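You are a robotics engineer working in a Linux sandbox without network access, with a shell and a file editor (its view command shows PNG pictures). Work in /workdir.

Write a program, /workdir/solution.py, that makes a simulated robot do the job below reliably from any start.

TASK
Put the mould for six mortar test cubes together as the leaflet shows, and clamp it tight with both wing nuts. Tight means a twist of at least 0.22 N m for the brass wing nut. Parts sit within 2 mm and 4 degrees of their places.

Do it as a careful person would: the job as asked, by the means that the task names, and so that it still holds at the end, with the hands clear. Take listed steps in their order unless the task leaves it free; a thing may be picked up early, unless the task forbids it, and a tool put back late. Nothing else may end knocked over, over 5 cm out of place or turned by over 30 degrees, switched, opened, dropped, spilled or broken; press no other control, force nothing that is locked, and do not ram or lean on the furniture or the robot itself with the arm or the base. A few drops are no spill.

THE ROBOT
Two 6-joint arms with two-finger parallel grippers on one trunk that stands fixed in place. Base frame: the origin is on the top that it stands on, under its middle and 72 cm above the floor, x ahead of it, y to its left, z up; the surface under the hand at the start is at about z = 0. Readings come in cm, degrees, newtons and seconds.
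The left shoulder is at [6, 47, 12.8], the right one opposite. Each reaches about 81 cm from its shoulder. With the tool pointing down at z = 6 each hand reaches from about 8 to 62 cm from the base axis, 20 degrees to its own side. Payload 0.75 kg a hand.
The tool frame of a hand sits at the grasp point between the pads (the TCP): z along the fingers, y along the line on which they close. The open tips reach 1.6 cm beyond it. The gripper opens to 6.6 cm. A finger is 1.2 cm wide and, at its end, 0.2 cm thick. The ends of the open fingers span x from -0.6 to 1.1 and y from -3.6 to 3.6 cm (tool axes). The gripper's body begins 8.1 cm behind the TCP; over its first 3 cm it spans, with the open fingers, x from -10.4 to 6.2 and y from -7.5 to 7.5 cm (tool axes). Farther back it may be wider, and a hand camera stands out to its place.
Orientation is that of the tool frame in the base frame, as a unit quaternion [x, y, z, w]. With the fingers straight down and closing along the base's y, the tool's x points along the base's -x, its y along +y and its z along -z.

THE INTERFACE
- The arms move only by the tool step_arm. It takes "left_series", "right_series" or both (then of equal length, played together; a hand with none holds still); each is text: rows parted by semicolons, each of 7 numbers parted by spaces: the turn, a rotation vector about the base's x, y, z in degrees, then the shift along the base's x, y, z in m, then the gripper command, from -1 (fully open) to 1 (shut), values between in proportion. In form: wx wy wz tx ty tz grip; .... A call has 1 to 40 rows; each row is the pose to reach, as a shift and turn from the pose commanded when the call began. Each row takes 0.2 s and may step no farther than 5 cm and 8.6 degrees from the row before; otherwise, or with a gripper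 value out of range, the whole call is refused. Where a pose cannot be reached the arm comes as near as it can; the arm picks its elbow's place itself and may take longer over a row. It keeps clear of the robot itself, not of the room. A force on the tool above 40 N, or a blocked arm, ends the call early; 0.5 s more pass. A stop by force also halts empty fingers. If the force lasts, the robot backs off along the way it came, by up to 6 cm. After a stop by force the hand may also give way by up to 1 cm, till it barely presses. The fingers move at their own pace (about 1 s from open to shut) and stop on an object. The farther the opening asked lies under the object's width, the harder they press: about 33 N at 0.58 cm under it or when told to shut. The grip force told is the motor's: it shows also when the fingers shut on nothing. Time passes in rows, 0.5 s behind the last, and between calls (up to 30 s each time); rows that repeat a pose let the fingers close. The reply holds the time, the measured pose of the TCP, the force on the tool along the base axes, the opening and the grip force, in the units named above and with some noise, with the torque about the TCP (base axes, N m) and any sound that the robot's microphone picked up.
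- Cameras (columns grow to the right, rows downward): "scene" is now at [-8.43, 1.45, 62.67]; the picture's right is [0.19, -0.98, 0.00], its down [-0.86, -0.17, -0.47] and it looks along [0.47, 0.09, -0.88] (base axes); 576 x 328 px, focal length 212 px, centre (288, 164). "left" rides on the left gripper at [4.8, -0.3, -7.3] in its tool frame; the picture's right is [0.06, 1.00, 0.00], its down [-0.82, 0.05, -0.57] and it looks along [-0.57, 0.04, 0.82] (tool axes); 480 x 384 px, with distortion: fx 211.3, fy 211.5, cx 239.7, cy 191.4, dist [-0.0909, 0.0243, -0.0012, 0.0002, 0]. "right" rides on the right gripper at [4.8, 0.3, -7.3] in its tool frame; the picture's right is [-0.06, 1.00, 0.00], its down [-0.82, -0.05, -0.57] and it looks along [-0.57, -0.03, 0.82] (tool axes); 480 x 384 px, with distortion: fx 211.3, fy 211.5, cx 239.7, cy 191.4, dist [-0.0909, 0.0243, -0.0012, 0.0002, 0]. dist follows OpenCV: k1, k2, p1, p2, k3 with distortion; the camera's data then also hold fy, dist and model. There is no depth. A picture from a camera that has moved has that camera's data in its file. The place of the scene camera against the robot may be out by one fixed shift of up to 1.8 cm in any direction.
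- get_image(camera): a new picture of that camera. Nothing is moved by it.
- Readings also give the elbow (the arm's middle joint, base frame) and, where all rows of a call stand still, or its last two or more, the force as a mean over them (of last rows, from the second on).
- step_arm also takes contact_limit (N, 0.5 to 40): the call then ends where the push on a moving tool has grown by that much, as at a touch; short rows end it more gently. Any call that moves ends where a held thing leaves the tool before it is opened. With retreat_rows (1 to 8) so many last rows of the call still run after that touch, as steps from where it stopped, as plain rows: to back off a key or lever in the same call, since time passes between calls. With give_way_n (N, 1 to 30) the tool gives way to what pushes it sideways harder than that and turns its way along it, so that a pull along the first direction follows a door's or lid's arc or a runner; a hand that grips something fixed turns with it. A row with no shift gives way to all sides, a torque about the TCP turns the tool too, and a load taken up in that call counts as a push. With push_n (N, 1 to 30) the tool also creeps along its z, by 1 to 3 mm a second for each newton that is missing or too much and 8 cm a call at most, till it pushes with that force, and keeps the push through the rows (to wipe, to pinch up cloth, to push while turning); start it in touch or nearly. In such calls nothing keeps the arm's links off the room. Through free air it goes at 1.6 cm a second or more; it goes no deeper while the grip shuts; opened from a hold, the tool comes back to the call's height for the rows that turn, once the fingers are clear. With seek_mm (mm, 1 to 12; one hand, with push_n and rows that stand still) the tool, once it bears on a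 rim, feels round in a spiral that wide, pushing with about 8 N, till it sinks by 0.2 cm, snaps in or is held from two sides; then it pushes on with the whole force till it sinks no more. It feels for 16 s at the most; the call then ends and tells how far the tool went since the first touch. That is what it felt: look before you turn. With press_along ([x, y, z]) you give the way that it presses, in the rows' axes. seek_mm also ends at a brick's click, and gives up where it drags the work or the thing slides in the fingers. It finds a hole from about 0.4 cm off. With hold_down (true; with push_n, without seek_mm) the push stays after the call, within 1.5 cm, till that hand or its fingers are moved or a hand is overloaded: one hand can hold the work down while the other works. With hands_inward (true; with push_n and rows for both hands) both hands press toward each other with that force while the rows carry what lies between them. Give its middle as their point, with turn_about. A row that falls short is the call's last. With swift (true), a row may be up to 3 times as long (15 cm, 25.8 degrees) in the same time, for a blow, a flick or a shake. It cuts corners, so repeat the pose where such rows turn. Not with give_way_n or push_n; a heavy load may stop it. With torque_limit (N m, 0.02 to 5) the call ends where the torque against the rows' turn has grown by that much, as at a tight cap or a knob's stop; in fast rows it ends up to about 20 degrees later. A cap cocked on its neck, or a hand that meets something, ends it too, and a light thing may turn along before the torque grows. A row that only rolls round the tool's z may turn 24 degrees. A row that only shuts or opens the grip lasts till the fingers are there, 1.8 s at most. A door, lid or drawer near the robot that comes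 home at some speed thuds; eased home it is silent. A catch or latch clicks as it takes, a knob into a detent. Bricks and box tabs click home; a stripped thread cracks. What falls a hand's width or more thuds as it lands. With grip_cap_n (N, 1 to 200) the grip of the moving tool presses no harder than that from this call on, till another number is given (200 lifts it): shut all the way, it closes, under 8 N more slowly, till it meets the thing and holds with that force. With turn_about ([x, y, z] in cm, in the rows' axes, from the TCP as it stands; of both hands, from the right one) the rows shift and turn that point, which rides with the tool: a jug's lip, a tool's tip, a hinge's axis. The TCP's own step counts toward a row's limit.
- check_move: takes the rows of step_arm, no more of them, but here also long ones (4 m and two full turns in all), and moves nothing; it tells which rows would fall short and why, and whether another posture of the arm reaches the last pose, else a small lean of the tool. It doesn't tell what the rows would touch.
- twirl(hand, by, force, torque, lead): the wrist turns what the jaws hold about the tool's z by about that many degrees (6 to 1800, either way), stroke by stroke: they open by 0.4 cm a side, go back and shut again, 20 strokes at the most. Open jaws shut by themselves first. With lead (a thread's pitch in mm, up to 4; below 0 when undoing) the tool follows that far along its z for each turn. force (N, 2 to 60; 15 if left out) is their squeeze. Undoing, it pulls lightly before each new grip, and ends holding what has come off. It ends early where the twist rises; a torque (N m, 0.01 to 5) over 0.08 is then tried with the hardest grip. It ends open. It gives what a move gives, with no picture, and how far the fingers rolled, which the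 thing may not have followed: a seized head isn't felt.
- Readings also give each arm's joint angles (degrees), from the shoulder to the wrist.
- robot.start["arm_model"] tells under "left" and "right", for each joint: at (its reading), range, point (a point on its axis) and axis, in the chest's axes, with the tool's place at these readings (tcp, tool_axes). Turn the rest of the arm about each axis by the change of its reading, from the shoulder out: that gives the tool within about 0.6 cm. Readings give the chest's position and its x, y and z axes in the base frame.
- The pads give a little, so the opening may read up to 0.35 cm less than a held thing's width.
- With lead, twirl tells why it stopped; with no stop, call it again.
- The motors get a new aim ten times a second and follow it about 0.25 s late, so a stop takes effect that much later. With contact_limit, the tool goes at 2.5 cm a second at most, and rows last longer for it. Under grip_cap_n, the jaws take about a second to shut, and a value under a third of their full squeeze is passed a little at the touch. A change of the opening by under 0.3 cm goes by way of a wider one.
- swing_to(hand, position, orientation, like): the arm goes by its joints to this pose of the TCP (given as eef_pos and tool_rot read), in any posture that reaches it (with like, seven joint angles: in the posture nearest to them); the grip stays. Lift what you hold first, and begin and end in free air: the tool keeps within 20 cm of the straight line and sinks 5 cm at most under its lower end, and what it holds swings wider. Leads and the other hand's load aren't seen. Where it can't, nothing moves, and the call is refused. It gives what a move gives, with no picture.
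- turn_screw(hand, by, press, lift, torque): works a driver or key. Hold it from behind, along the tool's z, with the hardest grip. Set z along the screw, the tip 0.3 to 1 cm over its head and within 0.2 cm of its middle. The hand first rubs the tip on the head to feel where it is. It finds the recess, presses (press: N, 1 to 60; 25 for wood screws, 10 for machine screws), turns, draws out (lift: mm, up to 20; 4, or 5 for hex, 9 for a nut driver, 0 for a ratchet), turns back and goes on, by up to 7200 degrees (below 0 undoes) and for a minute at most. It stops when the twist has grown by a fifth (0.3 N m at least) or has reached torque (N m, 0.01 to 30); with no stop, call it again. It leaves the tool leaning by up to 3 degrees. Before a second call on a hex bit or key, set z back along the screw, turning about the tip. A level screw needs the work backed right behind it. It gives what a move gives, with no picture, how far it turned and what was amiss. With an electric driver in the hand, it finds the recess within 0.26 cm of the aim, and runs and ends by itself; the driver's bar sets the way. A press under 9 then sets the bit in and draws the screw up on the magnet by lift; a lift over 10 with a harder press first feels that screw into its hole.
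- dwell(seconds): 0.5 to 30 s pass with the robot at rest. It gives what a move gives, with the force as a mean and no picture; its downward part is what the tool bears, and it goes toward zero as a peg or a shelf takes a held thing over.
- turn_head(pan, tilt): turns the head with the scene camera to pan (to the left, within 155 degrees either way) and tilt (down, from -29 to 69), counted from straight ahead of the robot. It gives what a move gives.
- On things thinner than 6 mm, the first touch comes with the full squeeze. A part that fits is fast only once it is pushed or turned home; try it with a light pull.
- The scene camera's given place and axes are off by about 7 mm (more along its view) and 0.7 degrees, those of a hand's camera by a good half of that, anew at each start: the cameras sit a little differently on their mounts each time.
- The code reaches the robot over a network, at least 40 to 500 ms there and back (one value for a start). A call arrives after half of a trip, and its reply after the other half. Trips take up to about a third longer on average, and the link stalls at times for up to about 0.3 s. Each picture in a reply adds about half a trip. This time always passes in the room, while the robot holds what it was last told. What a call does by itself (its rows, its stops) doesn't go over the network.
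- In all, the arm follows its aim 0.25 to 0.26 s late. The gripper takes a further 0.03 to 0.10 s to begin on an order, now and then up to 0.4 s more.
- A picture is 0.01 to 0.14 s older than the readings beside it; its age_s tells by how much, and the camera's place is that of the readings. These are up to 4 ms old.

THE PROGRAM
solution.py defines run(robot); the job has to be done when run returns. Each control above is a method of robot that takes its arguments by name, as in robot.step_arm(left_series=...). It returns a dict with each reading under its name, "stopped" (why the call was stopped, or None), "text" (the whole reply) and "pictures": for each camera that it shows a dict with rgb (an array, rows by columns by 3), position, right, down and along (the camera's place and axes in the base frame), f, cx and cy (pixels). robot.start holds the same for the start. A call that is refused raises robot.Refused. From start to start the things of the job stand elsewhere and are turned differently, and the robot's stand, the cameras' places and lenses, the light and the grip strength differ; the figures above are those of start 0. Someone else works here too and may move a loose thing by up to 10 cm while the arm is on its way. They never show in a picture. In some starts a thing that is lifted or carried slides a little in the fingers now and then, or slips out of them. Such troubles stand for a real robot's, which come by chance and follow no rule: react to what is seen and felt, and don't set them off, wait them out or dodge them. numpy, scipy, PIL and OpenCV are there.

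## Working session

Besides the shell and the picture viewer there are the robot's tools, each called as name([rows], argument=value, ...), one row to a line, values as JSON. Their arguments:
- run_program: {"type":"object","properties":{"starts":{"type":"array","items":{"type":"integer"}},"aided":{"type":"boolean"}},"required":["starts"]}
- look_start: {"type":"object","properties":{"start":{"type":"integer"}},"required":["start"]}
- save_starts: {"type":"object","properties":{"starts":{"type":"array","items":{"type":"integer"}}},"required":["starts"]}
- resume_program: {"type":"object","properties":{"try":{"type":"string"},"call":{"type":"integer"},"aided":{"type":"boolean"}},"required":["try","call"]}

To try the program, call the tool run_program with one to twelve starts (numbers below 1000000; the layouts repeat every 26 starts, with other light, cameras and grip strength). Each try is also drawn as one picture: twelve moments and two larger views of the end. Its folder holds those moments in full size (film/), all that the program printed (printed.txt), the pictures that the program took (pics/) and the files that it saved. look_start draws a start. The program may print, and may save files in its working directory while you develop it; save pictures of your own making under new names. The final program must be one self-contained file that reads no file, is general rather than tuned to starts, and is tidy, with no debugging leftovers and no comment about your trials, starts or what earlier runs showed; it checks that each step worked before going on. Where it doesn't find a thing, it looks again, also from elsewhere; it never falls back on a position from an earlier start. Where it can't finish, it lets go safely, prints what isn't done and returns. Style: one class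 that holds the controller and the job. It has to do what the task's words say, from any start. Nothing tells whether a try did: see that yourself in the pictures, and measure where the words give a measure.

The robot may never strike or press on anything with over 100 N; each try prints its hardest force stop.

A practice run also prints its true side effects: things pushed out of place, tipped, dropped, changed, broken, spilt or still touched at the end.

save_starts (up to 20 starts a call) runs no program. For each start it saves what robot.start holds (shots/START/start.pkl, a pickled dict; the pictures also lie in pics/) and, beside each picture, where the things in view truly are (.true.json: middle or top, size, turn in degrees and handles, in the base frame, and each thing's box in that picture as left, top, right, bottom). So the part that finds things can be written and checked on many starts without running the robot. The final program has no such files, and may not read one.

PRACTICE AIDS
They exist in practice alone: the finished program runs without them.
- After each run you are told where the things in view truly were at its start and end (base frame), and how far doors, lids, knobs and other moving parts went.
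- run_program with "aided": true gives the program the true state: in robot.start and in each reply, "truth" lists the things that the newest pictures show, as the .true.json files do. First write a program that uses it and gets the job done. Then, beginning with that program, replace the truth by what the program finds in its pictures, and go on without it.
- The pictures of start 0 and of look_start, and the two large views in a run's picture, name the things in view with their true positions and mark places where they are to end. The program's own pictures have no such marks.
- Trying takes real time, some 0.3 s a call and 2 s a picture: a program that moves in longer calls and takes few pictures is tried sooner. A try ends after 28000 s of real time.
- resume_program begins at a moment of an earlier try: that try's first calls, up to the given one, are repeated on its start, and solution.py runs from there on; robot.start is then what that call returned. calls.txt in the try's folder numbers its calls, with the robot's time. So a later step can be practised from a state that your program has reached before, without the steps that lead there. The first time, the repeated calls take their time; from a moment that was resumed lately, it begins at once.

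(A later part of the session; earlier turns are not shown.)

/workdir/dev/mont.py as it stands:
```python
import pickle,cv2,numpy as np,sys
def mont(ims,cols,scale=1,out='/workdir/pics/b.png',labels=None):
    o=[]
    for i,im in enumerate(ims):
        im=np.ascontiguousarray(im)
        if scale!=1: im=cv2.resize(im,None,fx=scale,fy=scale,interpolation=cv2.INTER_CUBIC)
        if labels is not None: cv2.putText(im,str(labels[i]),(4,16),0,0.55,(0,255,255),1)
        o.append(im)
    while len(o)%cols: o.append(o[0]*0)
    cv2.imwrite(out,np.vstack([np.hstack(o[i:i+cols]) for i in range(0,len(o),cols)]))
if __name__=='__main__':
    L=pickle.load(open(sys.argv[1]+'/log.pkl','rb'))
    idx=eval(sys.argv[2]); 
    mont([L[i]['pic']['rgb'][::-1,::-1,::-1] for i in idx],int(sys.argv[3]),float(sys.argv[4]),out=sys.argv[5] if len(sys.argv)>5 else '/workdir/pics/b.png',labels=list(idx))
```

```bash
cd /workdir && ls runs/037_start2003; cat runs/037_start2003/printed.txt; sed -n 185,240p runs/037_start2003/calls.txt | cut -c1-260; ls runs/037_start2003/pics | tail -30
```

```text
calls.txt
film
film.png
pics
printed.txt
solution.py
Stopped, as the right arm was stopped on its way: it fell short. Not done: the partitions, the yokes, the wing nuts.
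185 315.1 s get_image
186 322.5 s step_arm
187 322.6 s get_image
188 325.5 s step_arm
189 325.6 s get_image
190 328.3 s step_arm
191 328.4 s get_image
192 329.9 s step_arm
193 331.1 s step_arm
194 332.3 s step_arm
195 333.7 s step_arm
196 333.8 s get_image
197 336.3 s step_arm
198 336.4 s get_image
199 345.6 s step_arm
200 350.7 s step_arm
201 351.6 s swing_to
202 354.4 s step_arm
203 360.4 s step_arm
204 362.5 s step_arm
205 363.6 s turn_head
206 363.7 s get_image
207 365.6 s step_arm
208 366.7 s turn_head
209 366.8 s get_image
210 370.5 s step_arm
211 370.6 s get_image
212 374.2 s step_arm
213 375.1 s swing_to
214 375.2 s get_image
215 378.8 s step_arm
216 378.9 s get_image
217 389.8 s step_arm
218 391.4 s step_arm
219 397.5 s step_arm
220 401.3 s step_arm
221 403.1 s step_arm
222 403.2 s get_image
223 405.0 s step_arm
224 405.8 s swing_to
225 408.3 s step_arm
226 409.7 s step_arm
227 410.5 s swing_to
228 413.1 s step_arm
229 419.1 s step_arm
230 421.9 s step_arm
212_right.json
212_right.png
214_right.json
214_right.png
218_left.json
218_left.png
219_right.json
219_right.png
221_right.json
221_right.png
223_right.json
223_right.png
226_right.json
226_right.png
231_right.json
231_right.png
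233_right.json
233_right.png
242_scene.json
242_scene.png
245_scene.json
245_scene.png
247_left.json
247_left.png
250_left.json
250_left.png
252_left.json
252_left.png
259_right.json
259_right.png
```

```bash
cd /workdir && python3 dev/pics.py 037_start2003 'range(212,262)' 4 0.8; cat dev/pics.py; cat runs/037_start2003/pics/259_right.json
```

```text
"""pics.py RUN n1,n2,.. cols scale : the program's own pictures, upright"""
import sys,cv2,glob,numpy as np; sys.path.insert(0,'/workdir/dev')
from mont import mont
ns=list(eval(sys.argv[2])); fs=[f for n in ns for f in glob.glob(f'/workdir/runs/{sys.argv[1]}/pics/{n:03d}_*.png')]
ims=[cv2.imread(f)[::-1,::-1][84:,60:420] if 'scene' not in f else cv2.imread(f)[:300,108:468] for f in fs]
mont([i.copy() for i in ims],int(sys.argv[3]),float(sys.argv[4]),labels=[f.split('/')[-1][:5] for f in fs])
{"position": [12.3, -9.64, 19.81], "right": [-0.379, -0.9252, 0.0196], "down": [-0.6092, 0.2654, 0.7473], "along": [-0.6967, 0.2713, -0.6642], "f": 211.3, "cx": 239.7, "cy": 191.4, "fy": 211.5, "dist": [-0.0909, 0.0243, -0.0012, 0.0002, 0], "model": "radial", "age_s": 0.021}
```

View /workdir/pics/b.png

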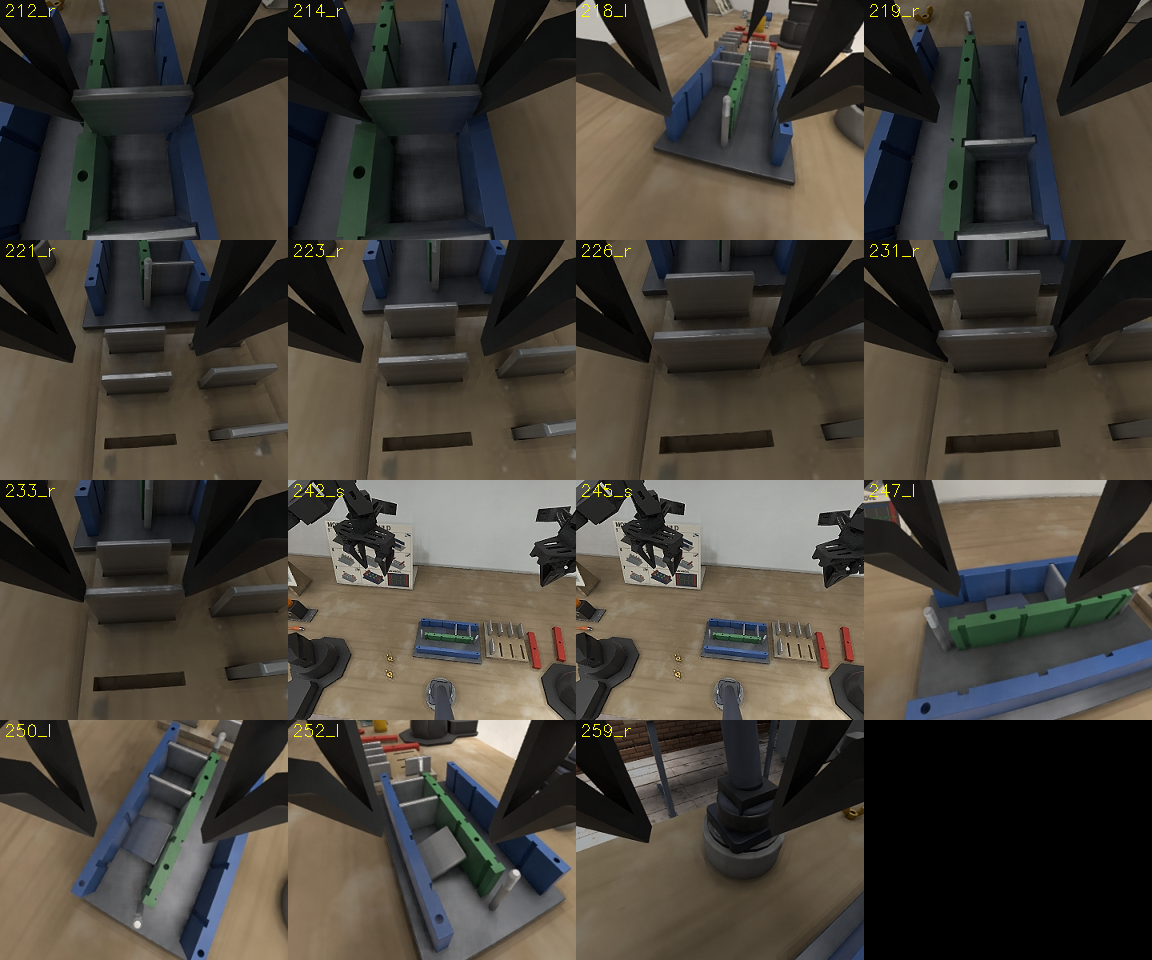

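```bash
cd /workdir && cat src/p2_core.py
```

```text
# ---------------------------------------------------------------------------- the job

WOBBLE = np.repeat([0.08, 0.2 * DEG], 3)
ON_TABLE = np.array([1.2, 1.2, 0.01, 0.001, 0.001, 5 * DEG])
IN_RACK = np.array([0.05, 0.05, 0.02, 0.8 * DEG, 0.2 * DEG, 0.8 * DEG])
KNOCKED = np.array([0.05, 0.08, 0, 6 * DEG, 0, 1 * DEG])
IN_HAND = np.array([0.1, 0.06, 0.1, 1.5 * DEG, 2 * DEG, 1.2 * DEG])
SEATED = np.array([0.04, 0.04, 0.02, 0.3 * DEG, 0.3 * DEG, 0.3 * DEG])
SLID = np.array([0.2, 0.06, 0.2, 1.5 * DEG, 6 * DEG, 1.2 * DEG])
ON_STUD = np.array([0.02, 0.02, 0.1, 0.3 * DEG, 0.3 * DEG, 6 * DEG])
NUT_FOOT, STROKE_END, TIGHT_NM = 7.0, 100 * DEG, 0.6
STOCK = {'plate': 1, 'rack': 1, 'middle wall': 1, 'outer wall': 2, 'yoke': 2, 'nut': 2}
PAD, WIDE_OPEN, STEEPEST = np.array([0.3, 0, 1.1]), 6.6, 56


def new_grip(pose, width, pad=PAD, cost=0.0):
    """A way to hold a thing: the tool's pose in the thing's frame."""
    return Record(pose=pose, width=width, opening=min(WIDE_OPEN, width + 1.6), pad=pad, cost=cost)


def handling(body, pinches, height, leans, pad=PAD, **rest):
    """How a kind of part is held: by a block of it, from above across the first of the pinches, or in any way.

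    Over its seat the tool leans by steepest degrees at most; the part is brought to the height over, begins to
    engage at enter and is let go at release; fingers opened to tamp push it on.  Its outline hardly changes in the
    turns rolls, and not at all upside down if it flips.  It comes upright when set down with one of the tilts.
    """
    middle, half = body.mean(0), np.ptp(body, axis=0) / 2
    usual = [new_grip(hand_at(height * Z, (half_turn - 90 * pinches[0][0]) * DEG, lean * DEG) @ level(*-pad),
                      2 * half @ pinches[0], pad) for lean in leans for half_turn in (0, 180)]
    long, other = half > 5, []
    for axis, sign, angle in product(pinches, (1, -1), range(0, 360, 15 if long.any() else 5)):
        ahead = turn(axis * angle * DEG) @ np.roll(axis, 1)
        place = middle - np.clip(4 * ahead, -1, 1) * (half - 1.15).clip(0) * ~long
        for offset in (0, 0.7, -0.7, 1.4, -1.4) if long.any() else (0,):
            pose = frame(np.c_[np.cross(sign * axis, ahead), sign * axis, ahead], place + offset * long)
            other.append(new_grip(pose @ level(*-PAD), 2 * half @ axis, cost=10 + 10 * abs(offset)))
    return Record(**{'usual': usual, 'other': other, 'height': height, 'flips': False, 'tilts': (0,), **rest})


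WALL = handling(block(0.6, 9.5, 5), (X, Z), 3.1, range(-30, 31, 5), steepest=36, over=8.5, enter=1.6, release=-0.2,
                tamp=0.0, rolls=(Y, 2), flips=True)
HANDLING = {
    'middle wall': WALL,
    'outer wall': WALL,
    'partition': handling(block(2.75, 0.3, 5), (X, Y, Z), 3.5, range(0, 46, 3), steepest=47, over=7.8, enter=5.0,
                          release=2.0, rolls=(Y, 4), flips=True),
    'yoke': handling(block(7.6, 1.2, 1.8, 0.8), (Y, Z), 1.05, range(0, 31, 5), steepest=36, over=3.6, enter=2.1,
                     release=0.2, tamp=1.4, rolls=(X, 4)),
    'nut': handling(block(2, 0.55, 2.04, 1.24), (X,), 1.7, range(0, 31, 5), 0.45 * Z, steepest=2, over=3.0, enter=1.3,
                    rolls=(X, 12), tilts=(0, 25, -25))}
HANDLING['nut'].other += [new_grip(hand_at(0.75 * Z, (half_turn + yaw) * DEG, lean * DEG) @ level(*-PAD), 1.6,
                                   cost=20 + abs(yaw) / 3)
                          for half_turn, yaw, lean in product((0, 180), range(-30, 31, 15), range(-30, 31, 15))]


class MouldJob:
    """The controller of both arms, what it believes about the room, and the steps of the job."""

    def __init__(self, robot):
        self.robot = robot
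        self.random = np.random.default_rng(0)
        self.state, self.covariance = np.zeros(0), np.zeros((0, 0))
        self.scene_error = self.more_state(np.repeat([0.8, 0.6 * DEG], 3))
        self.arms = {name: self.new_arm(name, side) for name, side in (('left', 1), ('right', -1))}
        self.left, self.right = self.arms.values()
        self.things = []
        self.table_chroma = {}
        self.read(robot.start)

    # ------------------------------------------------------------------------ belief

    def more_state(self, spread):
        span = slice(len(self.state), len(self.state) + len(spread))
        self.state, self.covariance = np.pad(self.state, (0, len(spread))), np.pad(self.covariance, (0, len(spread)))
        self.covariance[span, span] = np.diag(np.square(spread))
        return span

    def new_arm(self, name, side):
        start = self.robot.start
        model, chest = start['arm_model'][name], np.array(start['chest position']) * Z
        tool = frame(Rotation.from_quat(start[name + '_tool_rot']).as_matrix(), start[name + '_eef_pos'])
        return Record(name=name, side=side, home=np.radians(model['at'])[JOINTS],
                      limits=np.radians(model['range'])[JOINTS], points=np.array(model['point'])[JOINTS] + chest,
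                      axes=unit(np.array(model['axis'])[JOINTS]), shoulder=model['point'][1] + chest,
                      home_tool=frame(Rotation.from_matrix(np.transpose(model['tool_axes'])).as_matrix(),
                                      model['tcp'] + chest),
                      mount=inverse(tool) @ camera_frame(start['pictures'][name]),
                      offsets=self.more_state(np.array([1.8, 1.2, 1.2, 3.5, 2.2, 1.8]) * DEG),
                      mount_error=self.more_state([0.3, 0.3, 0.5] + [0.4 * DEG] * 3), wobble=self.more_state(WOBBLE),
                      band=DEAD_BAND, sag=SAG, aim=None, grip=-1.0, seen_from=tool, load=None, hold=None)

    def read(self, reply):
        """Take in a reply; the joint angles are sharpened with the tool's pose, which is read more finely."""
        self.reply = reply
        for name, arm in self.arms.items():
            joints = np.radians(reply[name + '_joint angles'])[JOINTS]
            told = frame(Rotation.from_quat(reply[name + '_tool_rot']).as_matrix(), reply[name + '_eef_pos'])
            pose, twists = forward(arm, joints)
            weights = np.repeat([0.012, 0.05 * DEG], 3) ** -2.0
            arm.joints = joints + condition(np.zeros(6), np.eye(6) * (0.035 * DEG) ** 2, tool_jacobian(pose, twists),
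                                            gap(told, pose), weights)[0]
            arm.opening = reply[name + '_opening']

    def linked(self, pose, jacobian, span):
        """Follow a frame by the small step that a span of the state holds."""
        pose, jacobian = pose @ nudge(self.state[span]), jacobian.copy()
        jacobian[:, span] += adjoint(pose)
        return pose, jacobian

    def locate(self, item):
        """The true pose of a tool or a thing, and its twist for each entry of the state."""
        jacobian = np.zeros((6, len(self.state)))
        if item is None:
            return SAME, jacobian
        if hasattr(item, 'joints'):
            pose, jacobian[:, item.offsets] = forward(item, item.joints + self.state[item.offsets])
            return self.linked(pose, jacobian, item.wobble)
        pose, jacobian = self.locate(item.parent)
        pose, jacobian = self.linked(pose @ item.pivot, jacobian, item.span)
        return pose @ item.rest, jacobian

    def pose(self, item):
        return self.locate(item)[0]

    def locate_camera(self, picture):
        if picture.arm is None:
            return self.linked(picture.told, np.zeros((6, len(self.state))), picture.error)
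        pose, jacobian = self.locate(picture.arm)
        return self.linked(pose @ picture.arm.mount, jacobian, picture.arm.mount_error)

    def new_thing(self, kind, parent, pose, spread):
        thing = Record(number=len(self.things), kind=kind, shape=SHAPES[kind], span=self.more_state(np.zeros(6)),
                       rested=None, rank=0, waits=kind in HANDLING)
        self.things.append(thing)
        self.put(thing, parent, pose, spread)
        return thing

    def put(self, thing, parent, pose, spread, pivot=None):
        """Believe afresh that a thing has this pose on its parent, unsure by spread about the pivot."""
        pivot = level(*pose[:3, 3]) if pivot is None else pivot
        thing.parent, thing.pivot, thing.rest, thing.lost = parent, pivot, inverse(pivot) @ pose, False
        self.state[thing.span] = self.covariance[thing.span] = self.covariance[:, thing.span] = 0
        self.doubt(thing.span, spread)

    def lose(self, thing):
        """Break off the present attempt, since a thing is not where it is believed to be."""
        self.put(thing, None, self.pose(thing), ON_TABLE)
        thing.lost = True
        for arm in self.arms.values():
            arm.load = None if arm.load is thing else arm.load
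        raise InterruptedError(f'the {thing.kind} is not where it should be')

    def doubt(self, span, spread, axes=np.eye(3)):
        root = np.kron(np.eye(2), axes) * spread
        self.covariance[span, span] += root @ root.T

    def all_of(self, kind):
        return [thing for thing in self.things if thing.kind == kind]

    # ------------------------------------------------------------------------ seeing

    def snap(self, arm=None):
        """A new picture from an arm's camera, or from the scene camera."""
        name = arm.name if arm else 'scene'
        data = self.robot.get_image(camera=name)['pictures'][name]
        lens = Record(fx=data['f'], fy=data.get('fy', data['f']), cx=data['cx'], cy=data['cy'],
                      distortion=np.array(data.get('dist', np.zeros(5)), float))
        picture = Record(arm=arm, lens=lens, told=camera_frame(data), error=self.scene_error, subject=None,
                         image=cv2.GaussianBlur(data['rgb'].astype(np.float32), (0, 0), 0.6))
        if arm:
            arm.joints = backward(arm, picture.told @ inverse(arm.mount), arm.joints)
        for each in self.arms.values():
            self.age_wobble(each)
        height, width = picture.image.shape[:2]
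        pixels = np.mgrid[4:width:8, 4:height:8].reshape(2, -1).T
        colours = picture.image[pixels[:, 1], pixels[:, 0]]
        red, blue = chroma(colours).T
        wood = self.on_bench(ground(lens, picture.told, pixels, 0)) & (colours.max(1) > 70)
        wood &= (-0.5 < blue) & (blue < -0.06) & (-0.06 < red) & (red < 0.32)
        if wood.sum() > 40:
            self.table_chroma[name] = np.median(chroma(colours[wood]), 0)
        picture.table = self.table_chroma.get(name, np.array([0.1, -0.18]))
        picture.hands = [part for each in self.arms.values() if each is not arm for part in self.hand(each)]
        return picture

    def age_wobble(self, arm):
        """The part of a hand's error that the joint offsets leave over fades as the hand moves on."""
        tool = forward(arm, arm.joints)[0]
        kept = np.exp(-np.linalg.norm(gap(tool, arm.seen_from) * np.repeat([1, 15], 3)) / 20 - 0.005)
        arm.seen_from = tool
        self.state[arm.wobble] *= kept
        self.covariance[arm.wobble] *= kept
        self.covariance[:, arm.wobble] *= kept
        self.doubt(arm.wobble, WOBBLE * np.sqrt(1 - kept ** 2))

    @staticmethod
    def on_bench(points):
        return (points[..., 0] > -3) & (points[..., 0] < 60) & (np.abs(points[..., 1]) < 62)

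    def hand(self, arm):
        tool, jacobian = self.locate(arm)
        return [(body, pose, jacobian) for body, pose in hand_bodies(tool, arm.opening)]

    def marks(self, picture, with_fingers=False):
        """Points on the edges that the picture should show, and how each moves with the state."""
        camera, camera_jacobian = self.locate_camera(picture)
        things = [thing for thing in self.things if not thing.lost]
        bodies = [(thing.shape, *self.locate(thing)) for thing in things]
        fingers = self.hand(picture.arm)[:2] if picture.arm else []
        blockers = bodies + fingers + picture.hands
        subjects = [(thing.number, body) for thing, body in zip(things, bodies)
                    if picture.subject in (None, thing.number, self.family(thing.number))]
        size, columns = np.array(picture.image.shape[1::-1]), []
        for owner, (body, pose, jacobian) in subjects + [(-1, finger) for finger in fingers if with_fingers]:
            view = inverse(camera) @ pose
            eye = inverse(view)[:3, 3]
            points = body.point + body.radius[:, None] * unit(np.cross(body.along, eye - body.point))
            rays, seen = unit(eye - points), apply(view, points)
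            facing = np.c_[(body.face * rays).sum(1), (body.other_face * rays).sum(1)]
            pixels = project(picture.lens, seen)
            tangents = (project(picture.lens, apply(view, points + 0.01 * body.along)) - pixels) * 100
            wanted = np.arange(len(points)) * 0.618 % 1 < np.linalg.norm(tangents, axis=1) * body.spacing / 4
            wanted &= (body.radius != 0) | (facing.max(1, initial=0) > 0.05) | (owner < 0)
            i = np.flatnonzero(wanted & (seen[:, 2] > 2) & ((pixels > 4) & (pixels < size - 5)).all(1))
            outline = (body.radius[i] != 0) | (facing[i].min(1, initial=0) < 0)
            outward = np.where((outline & (body.kind[i] != HOLE))[:, None], body.face[i], 0) + body.other_face[i]
            outward = np.where(body.radius[i, None] != 0, points[i] - body.point[i], outward)
            outward = body.face[i] if owner < 0 else outward
            slopes = np.stack([project(picture.lens, apply(view, points[i] + 0.001 * axis)) - pixels[i]
                               for axis in np.eye(3)], -1) * 1000
            normals = unit(tangents[i, ::-1] * (1, -1))
            gradients = np.einsum('np,npi->ni', normals, slopes)
            signs = np.sign((gradients * outward).sum(1, keepdims=True) + 1e-12)
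            gradients, points = signs * gradients @ pose[:3, :3].T, apply(pose, points[i])
            columns.append((np.full(len(i), owner), body.number[i] + 1000 * len(columns), body.kind[i],
                            np.full(len(i), body.colour), outline, points, seen[i, 2], pixels[i], normals * signs,
                            np.c_[gradients, np.cross(points, gradients)] @ (jacobian - camera_jacobian)))
        names = 'owner', 'edge', 'kind', 'colour', 'outline', 'point', 'depth', 'pixel', 'normal', 'rows'
        marks = Record(**{name: np.concatenate(column) for name, column in zip(names, zip(*columns))})
        keep = np.ones(len(marks.owner), bool)
        for body, pose, _ in blockers:
            i, local = np.flatnonzero(keep & (marks.owner >= 0)), inverse(pose)
            keep[i] = ~hidden(body, apply(local, camera[:3, 3]), apply(local, marks.point[i]))
        i = np.flatnonzero(keep)
        a, b = i[cKDTree(marks.pixel[i]).query_pairs(5, output_type='ndarray')].T
        apart = np.abs(((marks.pixel[a] - marks.pixel[b]) * marks.normal[a]).sum(1))
        clash = (marks.edge[a] != marks.edge[b]) & (np.abs((marks.normal[a] * marks.normal[b]).sum(1)) > 0.95)
        clash &= (apart > 0.25) & (apart < 2.8)
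        crowded = np.isin(np.arange(len(keep)), np.r_[a[clash], b[clash]])
        keep &= ~crowded | marks.outline
        _, which, counts = np.unique(marks.edge * keep, return_inverse=True, return_counts=True)
        noise = np.where(crowded, 1.0, 0.25) + (0.015 * picture.lens.fx / marks.depth) ** 2
        marks.weight = 1 / noise / np.maximum(1, counts[which] / 4)
        marks.say = np.where(marks.outline, 1, 0.4) / np.maximum(1, counts[which] / 4)
        marks.blur = (0.035 * picture.lens.fx / marks.depth)[:, None]
        return Record(**{name: column[keep] for name, column in vars(marks).items()})

    def family(self, owner):
        """The number of the thing that carries this one, or its own."""
        parent = self.things[owner].parent if owner >= 0 else None
        return getattr(parent, 'number', owner)

    def lock_on(self, picture, marks, reach):
        """Move the state to where the marks meet edges, one rigid group after the other."""
        offsets, scores = edge_peaks(picture, marks, reach)
        offsets = offsets + (marks.rows @ self.state)[:, None]
        families = np.array([self.family(owner) for owner in range(len(self.things))] + [-1])[marks.owner]
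        groups = sorted((families == f for f in set(families)), key=lambda group: -group.sum())
        groups += [(marks.owner == owner) for owner in set(marks.owner) if self.family(owner) != owner]
        mean, covariance = self.state, self.covariance
        for group in groups:
            i = np.flatnonzero(group)
            i = i[::1 + len(i) // 400]
            if len(i) < 8:
                continue
            rows, guess = marks.rows[i], mean
            root = np.linalg.cholesky(covariance + 1e-11 * np.eye(len(mean)))
            spread = rows @ root
            if (spread ** 2).sum(1).mean() > 0.8:
                columns = np.arange(scores.shape[1]) + np.rint(2 * rows @ (mean - self.state))[:, None].astype(int)
                shifted = np.take_along_axis(scores[i], columns.clip(0, scores.shape[1] - 1), 1)
                shifted[(columns < 0) | (columns >= scores.shape[1])] = 0
                guess = mean + root @ best_guess(spread, shifted, reach, self.random)
            for width in (2.0, 1.4, 1.0):
                values, trust = nearest_edges(offsets[i], scores[i], rows @ guess, width)
                guess, narrower = condition(mean, covariance, rows, values, trust * marks.weight[i] / width ** 2 / 2)
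            if trust.mean() > 0.42:
                mean, covariance = guess, narrower
        self.state = mean

    def match(self, picture, start, with_fingers):
        """The belief that a picture leads to from a first guess, and how well each thing's edges are then met."""
        mean, covariance, self.state = self.state, self.covariance, start
        result = Record(state=mean, covariance=covariance, merit=-np.inf, spread=0,
                        shown=np.zeros(len(self.things) + 1), support=np.zeros(len(self.things) + 1))
        marks = self.marks(picture, with_fingers)
        if len(marks.owner) >= 8:
            result.spread = np.percentile(np.sqrt(((marks.rows @ covariance) * marks.rows).sum(1)), 98)
        if result.spread > 0.9:
            self.lock_on(picture, marks, int(np.clip(3.5 * result.spread + 3, 6, 45)))
        for widths in ((2.0, 1.5, 1.2), (1.2, 1.0, 0.8), (0.8, 0.7)):
            marks = self.marks(picture, with_fingers)
            if len(marks.owner) < 8:
                break
            offsets, scores = edge_peaks(picture, marks, 4)
            offsets = offsets + (marks.rows @ self.state)[:, None]
            slots, count = marks.owner % len(result.shown), len(result.shown)
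            result.shown, say = np.bincount(slots, minlength=count), np.bincount(slots, marks.say, count).clip(1)
            for width in widths:
                values, trust = nearest_edges(offsets, scores, marks.rows @ self.state, width)
                near = nearest_edges(offsets, scores, marks.rows @ self.state, np.hypot(width, marks.blur))[1]
                result.support = np.bincount(slots, near * marks.say, count) / say
                accepted = ((result.support > 0.4) & (result.shown >= 8))[slots]
                self.state, result.covariance = condition(mean, covariance, marks.rows, values,
                                                          trust * marks.weight * accepted)
            result.state, result.merit = self.state, ((trust - 0.45) * marks.say).sum()
        self.state = mean
        return result

    def fit(self, picture, thing=None, with_fingers=False):
        """Update the belief from a picture; with a thing, from several first guesses and only if that is met."""
        self.seen = self.match(picture, self.state, with_fingers)
        for tries in range(12 if thing and self.seen.spread > 1.5 else 0):
            if self.seen.support[thing.number] > 0.76 or tries > 2 and thing is not self.plate and self.met(thing):
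                break
            start = self.random.multivariate_normal(self.state, self.covariance, check_valid='ignore')
            self.seen = max(self.seen, self.match(picture, start, with_fingers), key=lambda result: result.merit)
        if thing is None or self.met(thing):
            self.state, self.covariance = self.seen.state, self.seen.covariance

    def look(self, arm, thing=None, with_fingers=False):
        picture = self.snap(arm)
        self.fit(picture, thing, with_fingers)
        return picture

    def keep(self, picture, thing):
        """Make a hand camera's picture usable for one thing after the hand has moved on."""
        picture.told, picture.error = self.locate_camera(picture)[0], self.more_state(WOBBLE)
        picture.hands, picture.arm, picture.subject = picture.hands + self.hand(picture.arm)[:2], None, thing.number
        return picture

    def choose(self, pictures, thing, parent, poses, spread, pivot=None, needed=0):
        """Believe that the thing has that one of the poses which fits the pictures best, if as well as needed."""
        state, covariance = self.state, self.covariance
        outcomes = [(-np.inf, state, covariance, thing.pivot, thing.rest, self.seen)]
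        for pose in poses:
            self.state, self.covariance, seen = state.copy(), covariance.copy(), []
            self.put(thing, parent, pose, spread, pose @ level(*thing.shape.middle) if pivot is None else pivot)
            for picture in pictures:
                self.fit(picture)
                seen.append(self.seen)
            shown = sum(each.shown for each in seen)
            support = sum(each.support * each.shown for each in seen) / shown.clip(1)
            merit = (shown * (support - 0.45))[self.kin(thing)].sum()
            if thing.kind == 'partition' and parent is None:
                support = support * self.can_rest(thing)
                merit = (support[thing.number] - 0.45) * np.sqrt(shown[thing.number])
            outcomes.append((merit, self.state, self.covariance, thing.pivot, thing.rest,
                             Record(shown=shown, support=support)))
        best = max(outcomes, key=lambda outcome: outcome[0])
        self.note('choose', thing.kind, np.array([outcome[0] for outcome in outcomes[1:]]).round().astype(int), best[-1].support[thing.number], float(needed))
        best = best if best[-1].support[thing.number] >= needed else outcomes[0]
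        _, self.state, self.covariance, thing.pivot, thing.rest, self.seen = best

    def can_rest(self, thing):
        """Whether a thing can be where it is believed to be: on something, in nothing, and not in a twin's place."""
        body, pose, others = thing.shape, self.pose(thing), self.standing(but=thing)
        core = apply(pose, body.cloud - (body.cloud - body.middle).clip(-0.3, 0.3))
        twins = [apply(place, body.middle) for other, place in others if other is body]
        return (min(core[:, 2].min(), clearance(core, [each for each in others if each[0] is not body])) > -0.12
                and min(core[:, 2].min() - 0.3, room([(body, pose)], others)) < 0.5
                and all(np.linalg.norm(twin - apply(pose, body.middle)) > 0.6 for twin in twins))

    def kin(self, thing):
        """The numbers of a thing and of those that it carries."""
        return [each.number for each in self.things if each is thing or each.parent is thing]

    def met(self, thing):
        """Whether the last picture showed the thing, with what it carries, where it is believed to be."""
        kin = self.kin(thing)
        enough = [0.49 if self.things[number].shape.colour in ('shiny', 'grey') else 0.68 for number in kin]
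        return self.seen.shown[kin].sum() >= 12 and self.seen.shown[kin] @ (self.seen.support[kin] - enough) > 0

    def view_for(self, picture, kind, tops_only):
        """A picture's camera, and a mask of what has the colour of a kind of thing and is not yet explained."""
        camera, colour = self.locate_camera(picture)[0], SHAPES[kind].colour
        mask = likeness('bright' if colour == 'shiny' else colour, picture.image, picture.table).astype(np.float32)
        solid = (mask > 0.5).astype(np.uint8)
        if kind == 'rack':
            brush = np.ones((round(3.3 * picture.lens.fx / max(camera[2, 3], 10)) | 1,) * 2, np.uint8)
            solid[cv2.dilate(cv2.morphologyEx(solid, cv2.MORPH_OPEN, brush), brush) > 0] = 0
        if kind == 'nut':
            _, blobs, sizes, centres = cv2.connectedComponentsWithStats(solid)
            depths = apply(inverse(camera), ground(picture.lens, camera, np.nan_to_num(centres), 1))[:, 2]
            solid[(sizes[:, cv2.CC_STAT_AREA] * (depths / picture.lens.fx) ** 2 > 16)[blobs]] = 0
        for thing in self.all_of(kind):
            points = apply(self.pose(thing), thing.shape.cloud)
            points = apply(inverse(camera), points[points[:, 2] > points[:, 2].max() - 0.2] if tops_only else points)
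            points = points[points[:, 2] > 0.5 * np.linalg.norm(points, axis=1)]
            if len(points) and not thing.lost:
                outline = outline_of(picture.lens, points)
                for image in (mask, solid):
                    cv2.polylines(cv2.fillConvexPoly(image, outline, 0), [outline], True, 0, 2)
        return Record(lens=picture.lens, camera=camera, pixels=np.argwhere(solid)[:, ::-1],
                      mask=cv2.GaussianBlur(np.pad(mask[1:-1, 1:-1], 1), (0, 0), 0.7))

    def seeds(self, views, height, near):
        """Points that the masks cover: at a height for one view, at any height for several."""
        seeds = [np.zeros((0, 3))]
        for view in views:
            heights = height if len(views) == 1 else self.random.uniform(0.2, 7.5, 30000)
            if len(view.pixels):
                seeds.append(ground(view.lens, view.camera, self.random.choice(view.pixels, 30000), heights))
        seeds = self.random.permutation(np.vstack(seeds))
        seeds = seeds[self.on_bench(seeds) & (near is None or np.hypot(*(seeds[:, :2] - near[:2]).T) < 18)][:30000]
        if len(views) > 1 and len(seeds):
            cover = sum(sample(view.mask, project(view.lens, apply(inverse(view.camera), seeds))[None])[0]
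                        for view in views)
            seeds = seeds[np.argsort(-cover.round(), kind='stable')]
        return seeds[:5000]

    def search(self, pictures, kind, near=None, tumbled=False):
        """Likely poses of a kind of thing, best first, each with its score; one picture finds it only on the table.

        A standing partition is known by its top alone, since its sides mirror the table.
        """
        body, tops_only = SHAPES[kind], kind == 'partition' and not tumbled
        views = [self.view_for(picture, kind, tops_only) for picture in pictures]
        blocks = [block(2.75, 0.3, 5, 4.85)] if tops_only else body.blocks
        middles, aloft = np.mean(blocks, 1), len(views) > 1
        seeds = self.seeds(views, body.half.min() if tumbled else middles[:, 2].mean(), near)
        if not len(seeds):
            return []
        rests = CUBE_TURNS[np.abs(CUBE_TURNS[:, 2]) @ body.half < 3] if tumbled else np.eye(3)[None]
        rotations = Rotation.from_rotvec(self.random.uniform(-np.pi, np.pi, (len(seeds), 1)) * Z).as_matrix()
        rotations = rotations @ self.random.choice(rests, len(seeds))
        centres = seeds + (rotations @ (body.middle - self.random.choice(middles, len(seeds)))[..., None])[..., 0]
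        levers = np.sqrt((body.half ** 2).sum() - body.half ** 2)
        steps = (1.5, 1.0, 0.6, 0.4, 0.25, 0.15)
        for step in (*np.repeat(steps, 1 + aloft), 0):
            lowest = (rotations[:, 2] @ (body.corners - body.middle).T).min(1)
            centres[:, 2] = np.maximum(centres[:, 2] * aloft, -lowest)
            origins = centres - rotations @ body.middle
            scores = np.mean([contrast(view, blocks, rotations, origins) for view in views], 0)
            extents = (rotations * body.half @ np.swapaxes(rotations, 1, 2)).reshape(-1, 9)
            best = distinct(scores * self.on_bench(centres), np.c_[centres, extents * aloft],
                            np.median(body.half) / 2 if aloft else 2.2)
            found = [(scores[i], frame(rotations[i], origins[i])) for i in best]
            jitter = self.random.normal(size=(100 * len(best), 6)) * step
            jitter[:len(best)] = 0
            centres, rotations = np.tile(centres[best], (100, 1)) + jitter[:, :3], np.tile(rotations[best], (100, 1, 1))
            yaws, turns = jitter[:, 5:] * rotations[:, 2] * 1.5 / body.half.max(), jitter[:, 3:] / levers
            rotations = rotations @ Rotation.from_rotvec(turns if aloft and tumbled else yaws).as_matrix()
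        return found
```

```bash
cd /workdir && sed -n 1,330p src/p1_geometry.py
```

```text
"""Put the mould for six mortar cubes together and clamp it with both wing nuts.

Lengths are in cm and angles in radians unless a name says otherwise.  One Kalman filter holds the
poses of the parts, the errors of the joints and the mounts of the cameras; it is fed by fitting the
edges of the parts' models to the pictures.  A part's frame has its origin in the middle of its foot,
x across the mould, y along it and z up.
"""
from contextlib import suppress
from itertools import combinations, islice, product
from types import SimpleNamespace as Record

import cv2
import numpy as np
from scipy.spatial import ConvexHull, cKDTree
from scipy.spatial.transform import Rotation

DEG = np.pi / 180
X, Y, Z = np.eye(3)
SAME = np.eye(4)


# ---------------------------------------------------------------------------- poses

def unit(v):
    return v / np.maximum(np.linalg.norm(v, axis=-1, keepdims=True), 1e-9)


def frame(rotation, place=(0, 0, 0)):
    pose = np.eye(4)
    pose[:3, :3], pose[:3, 3] = rotation, place
    return pose


def turn(vector):
    return cv2.Rodrigues(np.asarray(vector, float))[0]


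def turn_vector(rotation):
    return Rotation.from_matrix(rotation).as_rotvec()


def spin(vector):
    return frame(turn(vector))


def level(x=0.0, y=0.0, z=0.0, yaw=0.0):
    return frame(turn(yaw * Z), (x, y, z))


def both_ways(x, y, z):
    return [level(x, y, z), level(x, y, z, np.pi)]


def about(point, vector):
    """A turn about an axis through a point."""
    return level(*point) @ spin(vector) @ level(*-point)


def nudge(step):
    return frame(turn(step[3:]), step[:3])


def inverse(pose):
    return frame(pose[:3, :3].T, -pose[:3, :3].T @ pose[:3, 3])


def apply(pose, points):
    return points @ pose[:3, :3].T + pose[:3, 3]


def gap(goal, pose):
    """Shift and turn, along the base axes, that take pose to goal."""
    return np.r_[goal[:3, 3] - pose[:3, 3], turn_vector(goal[:3, :3] @ pose[:3, :3].T)]


def angle_between(pose, other):
    return np.linalg.norm(gap(pose, other)[3:])


def adjoint(pose):
    """Takes a small step in the pose's own axes to a twist about the base origin."""
    result = np.zeros((6, 6))
    result[:3, :3] = result[3:, 3:] = pose[:3, :3]
    result[:3, 3:] = np.cross(pose[:3, 3], pose[:3, :3].T).T
    return result


def heading(pose):
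    return np.arctan2(pose[1, 0] - pose[0, 1], pose[0, 0] + pose[1, 1])


def tilt_of(tool):
    """How far a tool leans from pointing straight down, in degrees."""
    return np.arccos(np.clip(-tool[2, 2], -1, 1)) / DEG


def wrap(angle):
    return (angle + np.pi) % (2 * np.pi) - np.pi


def ramp(value, low, high):
    return np.clip((value - low) / (high - low), 0, 1)


DOWN = spin(np.pi * Y)
CUBE_TURNS = Rotation.create_group('O').as_matrix()


def hand_at(place, yaw, lean=0.0):
    """A tool pose: its camera looks towards yaw, and its fingers lean that way from straight down."""
    return level(*place, yaw) @ spin(-lean * Y) @ DOWN


# ---------------------------------------------------------------------------- shapes

EDGE, HOLE, ROD = range(3)


def edge(a, b, face, other_face, kind=EDGE, radius=0.0):
    """Rows of point, direction, both faces' normals, radius, kind and spacing along one edge."""
    a, b = np.asarray(a, float), np.asarray(b, float)
    length = np.linalg.norm(b - a)
    count = max(1, round(length / 0.2 - 0.8))
    return [np.r_[a + (b - a) * (k + 1) / (count + 1), unit(b - a), face, other_face, radius, kind, length / count]
            for k in range(count)]


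def ring(centre, radius, kind=EDGE):
    rows = []
    for angle in np.arange(14) * np.pi / 7:
        out = turn(angle * Z) @ X
        rows.append(np.r_[centre + radius * out, np.cross(Z, out), Z, -out if kind == HOLE else out,
                          0, kind, radius * np.pi / 7])
    return [rows]


def rod(x, y, low, high, radius, kind=ROD):
    return [edge((x, y, low), (x, y, high), Z, Z, kind, side * radius) for side in (1, -1)]


def prism(outline, low, high, axes=np.eye(3), foot=True):
    """Edges of an anticlockwise outline drawn out from low to high along the third of the axes."""
    corners = np.c_[outline, np.zeros(len(outline))]
    along = unit(np.roll(corners, -1, 0) - corners)
    convex = np.cross(along, np.roll(along, -1, 0))[:, 2] > 0
    corners, normals, up = corners @ axes, np.cross(along, Z) @ axes, axes[2]
    edges = []
    for i in range(len(corners)):
        j = (i + 1) % len(corners)
        edges.append(edge(corners[i] + high * up, corners[j] + high * up, up, normals[i]))
        if foot:
            edges.append(edge(corners[i] + low * up, corners[j] + low * up, -up, normals[i]))
            if convex[i]:
                edges.append(edge(corners[j] + low * up, corners[j] + high * up, normals[i], normals[j]))
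    return edges


def rectangle(x, y):
    return [(-x, -y), (x, -y), (x, y), (-x, y)]


def box(low, high):
    return np.array(list(product(*zip(low, high))), float)


def block(x, y, high, low=0.0, at=(0, 0)):
    return box((-x, -y, low), (x, y, high)) + (*at, 0)


def shape(colour, edges, solids, blocks=(), halo=-0.015):
    """Edges to fit, convex solids that take up room and hide what is behind them, and blocks to search for."""
    rows = np.array([np.r_[row, number] for number, rows in enumerate(edges) for row in rows]).reshape(-1, 16)
    hulls = [ConvexHull(corners) for corners in solids]
    planes = [np.unique(hull.equations.round(5), axis=0) for hull in hulls]
    most = max(len(p) for p in planes)
    cloud = [np.linspace(a, b, int(np.linalg.norm(b - a) / 0.4) + 2)
             for hull in hulls for facet in hull.simplices for a, b in combinations(hull.points[np.sort(facet)], 2)]
    corners = np.vstack(solids)
    low, high = corners.min(0), corners.max(0)
    return Record(colour=colour, point=rows[:, :3], along=rows[:, 3:6], face=rows[:, 6:9], other_face=rows[:, 9:12],
                  radius=rows[:, 12], kind=rows[:, 13], spacing=rows[:, 14], number=rows[:, 15], halo=halo,
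                  planes=np.array([np.resize(p, (most, 4)) for p in planes]), cloud=np.unique(np.vstack(cloud), axis=0),
                  corners=corners, low=low, high=high, middle=(low + high) / 2, half=(high - low) / 2, blocks=blocks)


PLATE_TOP, WALL_HEIGHT, STUD_TOP, PIN_TOP = 1.0, 5.0, 8.1, 2.6
STUD_Y, WALL_X, YOKE_FOOT = 10.8, 6.2, 5.2
GROOVES = (-8.4, -2.8, 2.8, 8.4)
RACK_PLACES = list(product((-4.3, 4.3), (-6.3, -2.1, 2.1, 6.3)))
RACK_FLOOR, RACK_TOP = 0.4, 1.6
UPRIGHT = np.array([X, Z, -Y])


def plate_shape():
    edges = prism(rectangle(8.17, 13.47), 0, 0.96, foot=False)
    solids = [block(8.2, 13.5, 0.96)]
    for side in (1, -1):
        edges += rod(0, side * STUD_Y, 1.8, 7.8, 0.4)
        solids.append(block(0.3, 0.3, 8.0, at=(0, side * STUD_Y)))
        for x, y in ((0, 5.6), (WALL_X, STUD_Y), (-WALL_X, STUD_Y)):
            edges += rod(x, side * y, 1.2, 2.3, 0.245)
            solids.append(block(0.17, 0.17, PIN_TOP, at=(x, side * y)))
    return shape('grey', edges, solids, [block(8.2, 13.5, PLATE_TOP)])


def wall_shape(colour, half, hole, both_sides):
    """A wall whose grooves face +x, or both ways."""
    side = [(0.6, -half)]
    for y in GROOVES:
        side += [(0.6, y - 0.34), (0.3, y - 0.34), (0.3, y + 0.34), (0.6, y + 0.34)]
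    side.append((0.6, half))
    outline = side + ([(-x, -y) for x, y in side] if both_sides else [(-0.6, half), (-0.6, -half)])
    edges = prism(outline, 0, WALL_HEIGHT)
    for y in (hole, -hole):
        edges += ring(y * Y + WALL_HEIGHT * Z, 0.29, HOLE)
    solids = [box((-0.3 if both_sides else -0.6, -half, 0), (0.3, half, WALL_HEIGHT))]
    solids += [box((-0.6, side[i][1], 0), (0.6, side[i + 1][1], WALL_HEIGHT)) for i in range(0, 17, 4)]
    return shape(colour, edges, solids, [block(0.6, half, WALL_HEIGHT)])


def partition_shape():
    """A slab whose top and foot are chamfered all round."""
    chamfer, edges = 0.125, []
    corners = np.c_[rectangle(2.75, 0.3), np.zeros(4)]
    inner = corners - chamfer * np.sign(corners)
    for i, (out, last_out) in enumerate(((-X, Y), (-Y, -X), (X, -Y), (Y, X))):
        edges.append(edge(corners[i - 1] + chamfer * Z, corners[i - 1] + (5 - chamfer) * Z, out, last_out))
        for up, end in ((Z, 5 * Z), (-Z, 0 * Z)):
            edges.append(edge(inner[i - 1] + end, inner[i] + end, up, unit(up + out)))
            edges.append(edge(*corners[[i - 1, i]] + end - chamfer * up, out, unit(up + out)))
    solid = np.vstack([block(2.75, 0.3, 5 - chamfer, chamfer), block(2.75 - chamfer, 0.3 - chamfer, 5)])
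    return shape('shiny', edges, [solid], [block(2.75, 0.3, 5.0)])


def rack_shape():
    """A board with slots, known by the partitions that stand in it."""
    solids = [box((-8, a, 0), (8, b, RACK_TOP)) for a, b in ((-8, -6.6), (-6, -2.4), (-1.8, 1.8), (2.4, 6), (6.6, 8))]
    solids += [box((a, -8, 0), (b, 8, RACK_TOP)) for a, b in ((-8, -7.05), (-1.55, 1.55), (7.05, 8))]
    solids += [block(8, 8, RACK_FLOOR)]
    return shape('grey', [], solids, [block(2.75, 0.3, 5.4, RACK_TOP, at) for at in RACK_PLACES])


def yoke_shape():
    outline = [(-7.6, 0), (-6.9, 0), (-6.9, 0.8), (6.9, 0.8), (6.9, 0), (7.6, 0), (7.6, 1.8), (-7.6, 1.8)]
    solids = [block(7.6, 1.2, 1.8, 0.8)] + [block(0.35, 1.2, 1.8, at=(x, 0)) for x in (7.25, -7.25)]
    return shape('red', prism(outline, -1.2, 1.2, UPRIGHT) + ring(1.8 * Z, 0.47, HOLE), solids, solids[:1])


def nut_shape():
    wing = [(0.65, 0.4), (2.0, 1.25), (2.0, 2.03), (1.71, 2.28), (1.13, 2.28), (0.6, 1.13)]
    edges = ring(1.13 * Z, 0.8) + ring(1.13 * Z, 0.425, HOLE) + rod(0, 0, 0, 1.13, 0.8, EDGE)
    solids = [np.array([turn(k * np.pi / 5 * Z) @ (0.8, 0, z) for k in range(10) for z in (0, 1.13)])]
    for axes in (UPRIGHT, UPRIGHT * (-1, -1, 1)):
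        edges += prism(wing, -0.2, 0.2, axes)
        solids.append(np.array([(*corner, side) for corner in wing for side in (0.2, -0.2)]) @ axes)
    blocks = [block(0.7, 0.7, 1.13)] + [block(0.55, 0.25, 2.2, 0.9, (x, 0)) for x in (1.45, -1.45)]
    return shape('brass', edges, solids, blocks)


def finger_shape(side):
    """One finger in the tool's axes, with its pad at y = 0."""
    mirror = np.array([1, side, 1])
    outlines = [((-0.195, 0.018, 1.35), (-2.139, 0.559, -4.0), (-1, -1, 0)),
                ((-0.15, -0.007, 1.518), (0.70, -0.008, 1.622), (0, 0, 1)),
                ((0.94, 0.323, 1.3), (1.792, 2.207, -3.0), (0.5, 1, 0))]
    edges = [edge(a * mirror, b * mirror, unit(out * mirror), -unit(out * mirror)) for a, b, out in outlines]
    blade = [(-0.2, 0, 1.52), (-0.2, 0.2, 1.52), (0.75, 0, 1.62), (0.75, 0.2, 1.62), (0.95, 0, 1.3), (0.95, 0.32, 1.3),
             (-3.25, 0.85, -7), (-3.05, 2.25, -7), (1.8, 2.25, -2.95), (2.05, 0.35, -3.5), (1.9, 2.85, -7)]
    knuckle = [(1.7, 2.2, -2.9), (2.1, 0.35, -3.6), (3.1, 0.6, -4.9), (3.2, 2.0, -4.7), (1.9, 3.3, -4.7),
               (3.3, 3.1, -5.6), (3.2, 0.7, -6.6), (-1.9, 4.9, -7.5), (2.9, 3.9, -7), (-1.9, 0.9, -7.5)]
    return shape('black', edges, [np.array(blade) * mirror, np.array(knuckle) * mirror], halo=0.14)


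SHAPES = {'plate': plate_shape(), 'rack': rack_shape(), 'partition': partition_shape(), 'yoke': yoke_shape(),
          'nut': nut_shape(), 'middle wall': wall_shape('green', 9.5, 5.6, True),
          'outer wall': wall_shape('blue', 12.0, STUD_Y, False)}
FINGERS = {side: finger_shape(side) for side in (1, -1)}
GRIPPER = shape('black', [], [box((-3.5, -7.5, -22), (6.2, 7.5, -8.1)), box((-10.4, -2.5, -20), (0, 2.5, -8.1)),
                              box((3.5, -2.2, -8.1), (6.2, 2.2, -7))])
TRUNK = shape('black', [], [block(4, 4, 30), block(6, 6, 13, at=(6, 47)), block(6, 6, 13, at=(6, -47))])


def hand_bodies(tool, opening):
    return [(FINGERS[side], tool @ level(y=side * opening / 2)) for side in (1, -1)] + [(GRIPPER, tool)]


def cloud_of(bodies):
    return np.vstack([apply(pose, body.cloud) for body, pose in bodies])


def clearance(points, bodies):
    """About the least distance, up to 1.5, from points to shapes at their poses; below zero inside them."""
    least = 1.5
    for body, pose in bodies:
        local = apply(inverse(pose), points)
        local = local[(np.abs(local - body.middle) < body.half + least).all(1)]
        heights = np.tensordot(local, body.planes[..., :3], (1, 2)) + body.planes[..., 3]
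        least = heights.max(-1).min(initial=least)
    return least


def room(bodies, others):
    return min(clearance(cloud_of(others), bodies), clearance(cloud_of(bodies), others))


# ---------------------------------------------------------------------------- pictures

def camera_frame(data):
    axes = np.array([data['right'], data['down'], data['along']]).T
    return frame(Rotation.from_matrix(axes).as_matrix(), data['position'])


def project(lens, points):
    """Pixels of points given in the camera's axes."""
    depth = np.maximum(points[..., 2], 0.3)
    x, y = points[..., 0] / depth, points[..., 1] / depth
    k1, k2, p1, p2 = lens.distortion[:4]
    r2 = np.minimum(x * x + y * y, 4)
    scale = 1 + k1 * r2 + k2 * r2 * r2
    return np.stack([lens.fx * (x * scale + 2 * p1 * x * y + p2 * (r2 + 2 * x * x)) + lens.cx,
                     lens.fy * (y * scale + 2 * p2 * x * y + p1 * (r2 + 2 * y * y)) + lens.cy], -1)


def outline_of(lens, points):
    return cv2.convexHull(project(lens, points).round().astype(np.int32))


def ground(lens, camera, pixels, height):
    """Where the rays of pixels meet a level plane."""
    matrix = np.array([[lens.fx, 0, lens.cx], [0, lens.fy, lens.cy], [0, 0, 1]])
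```

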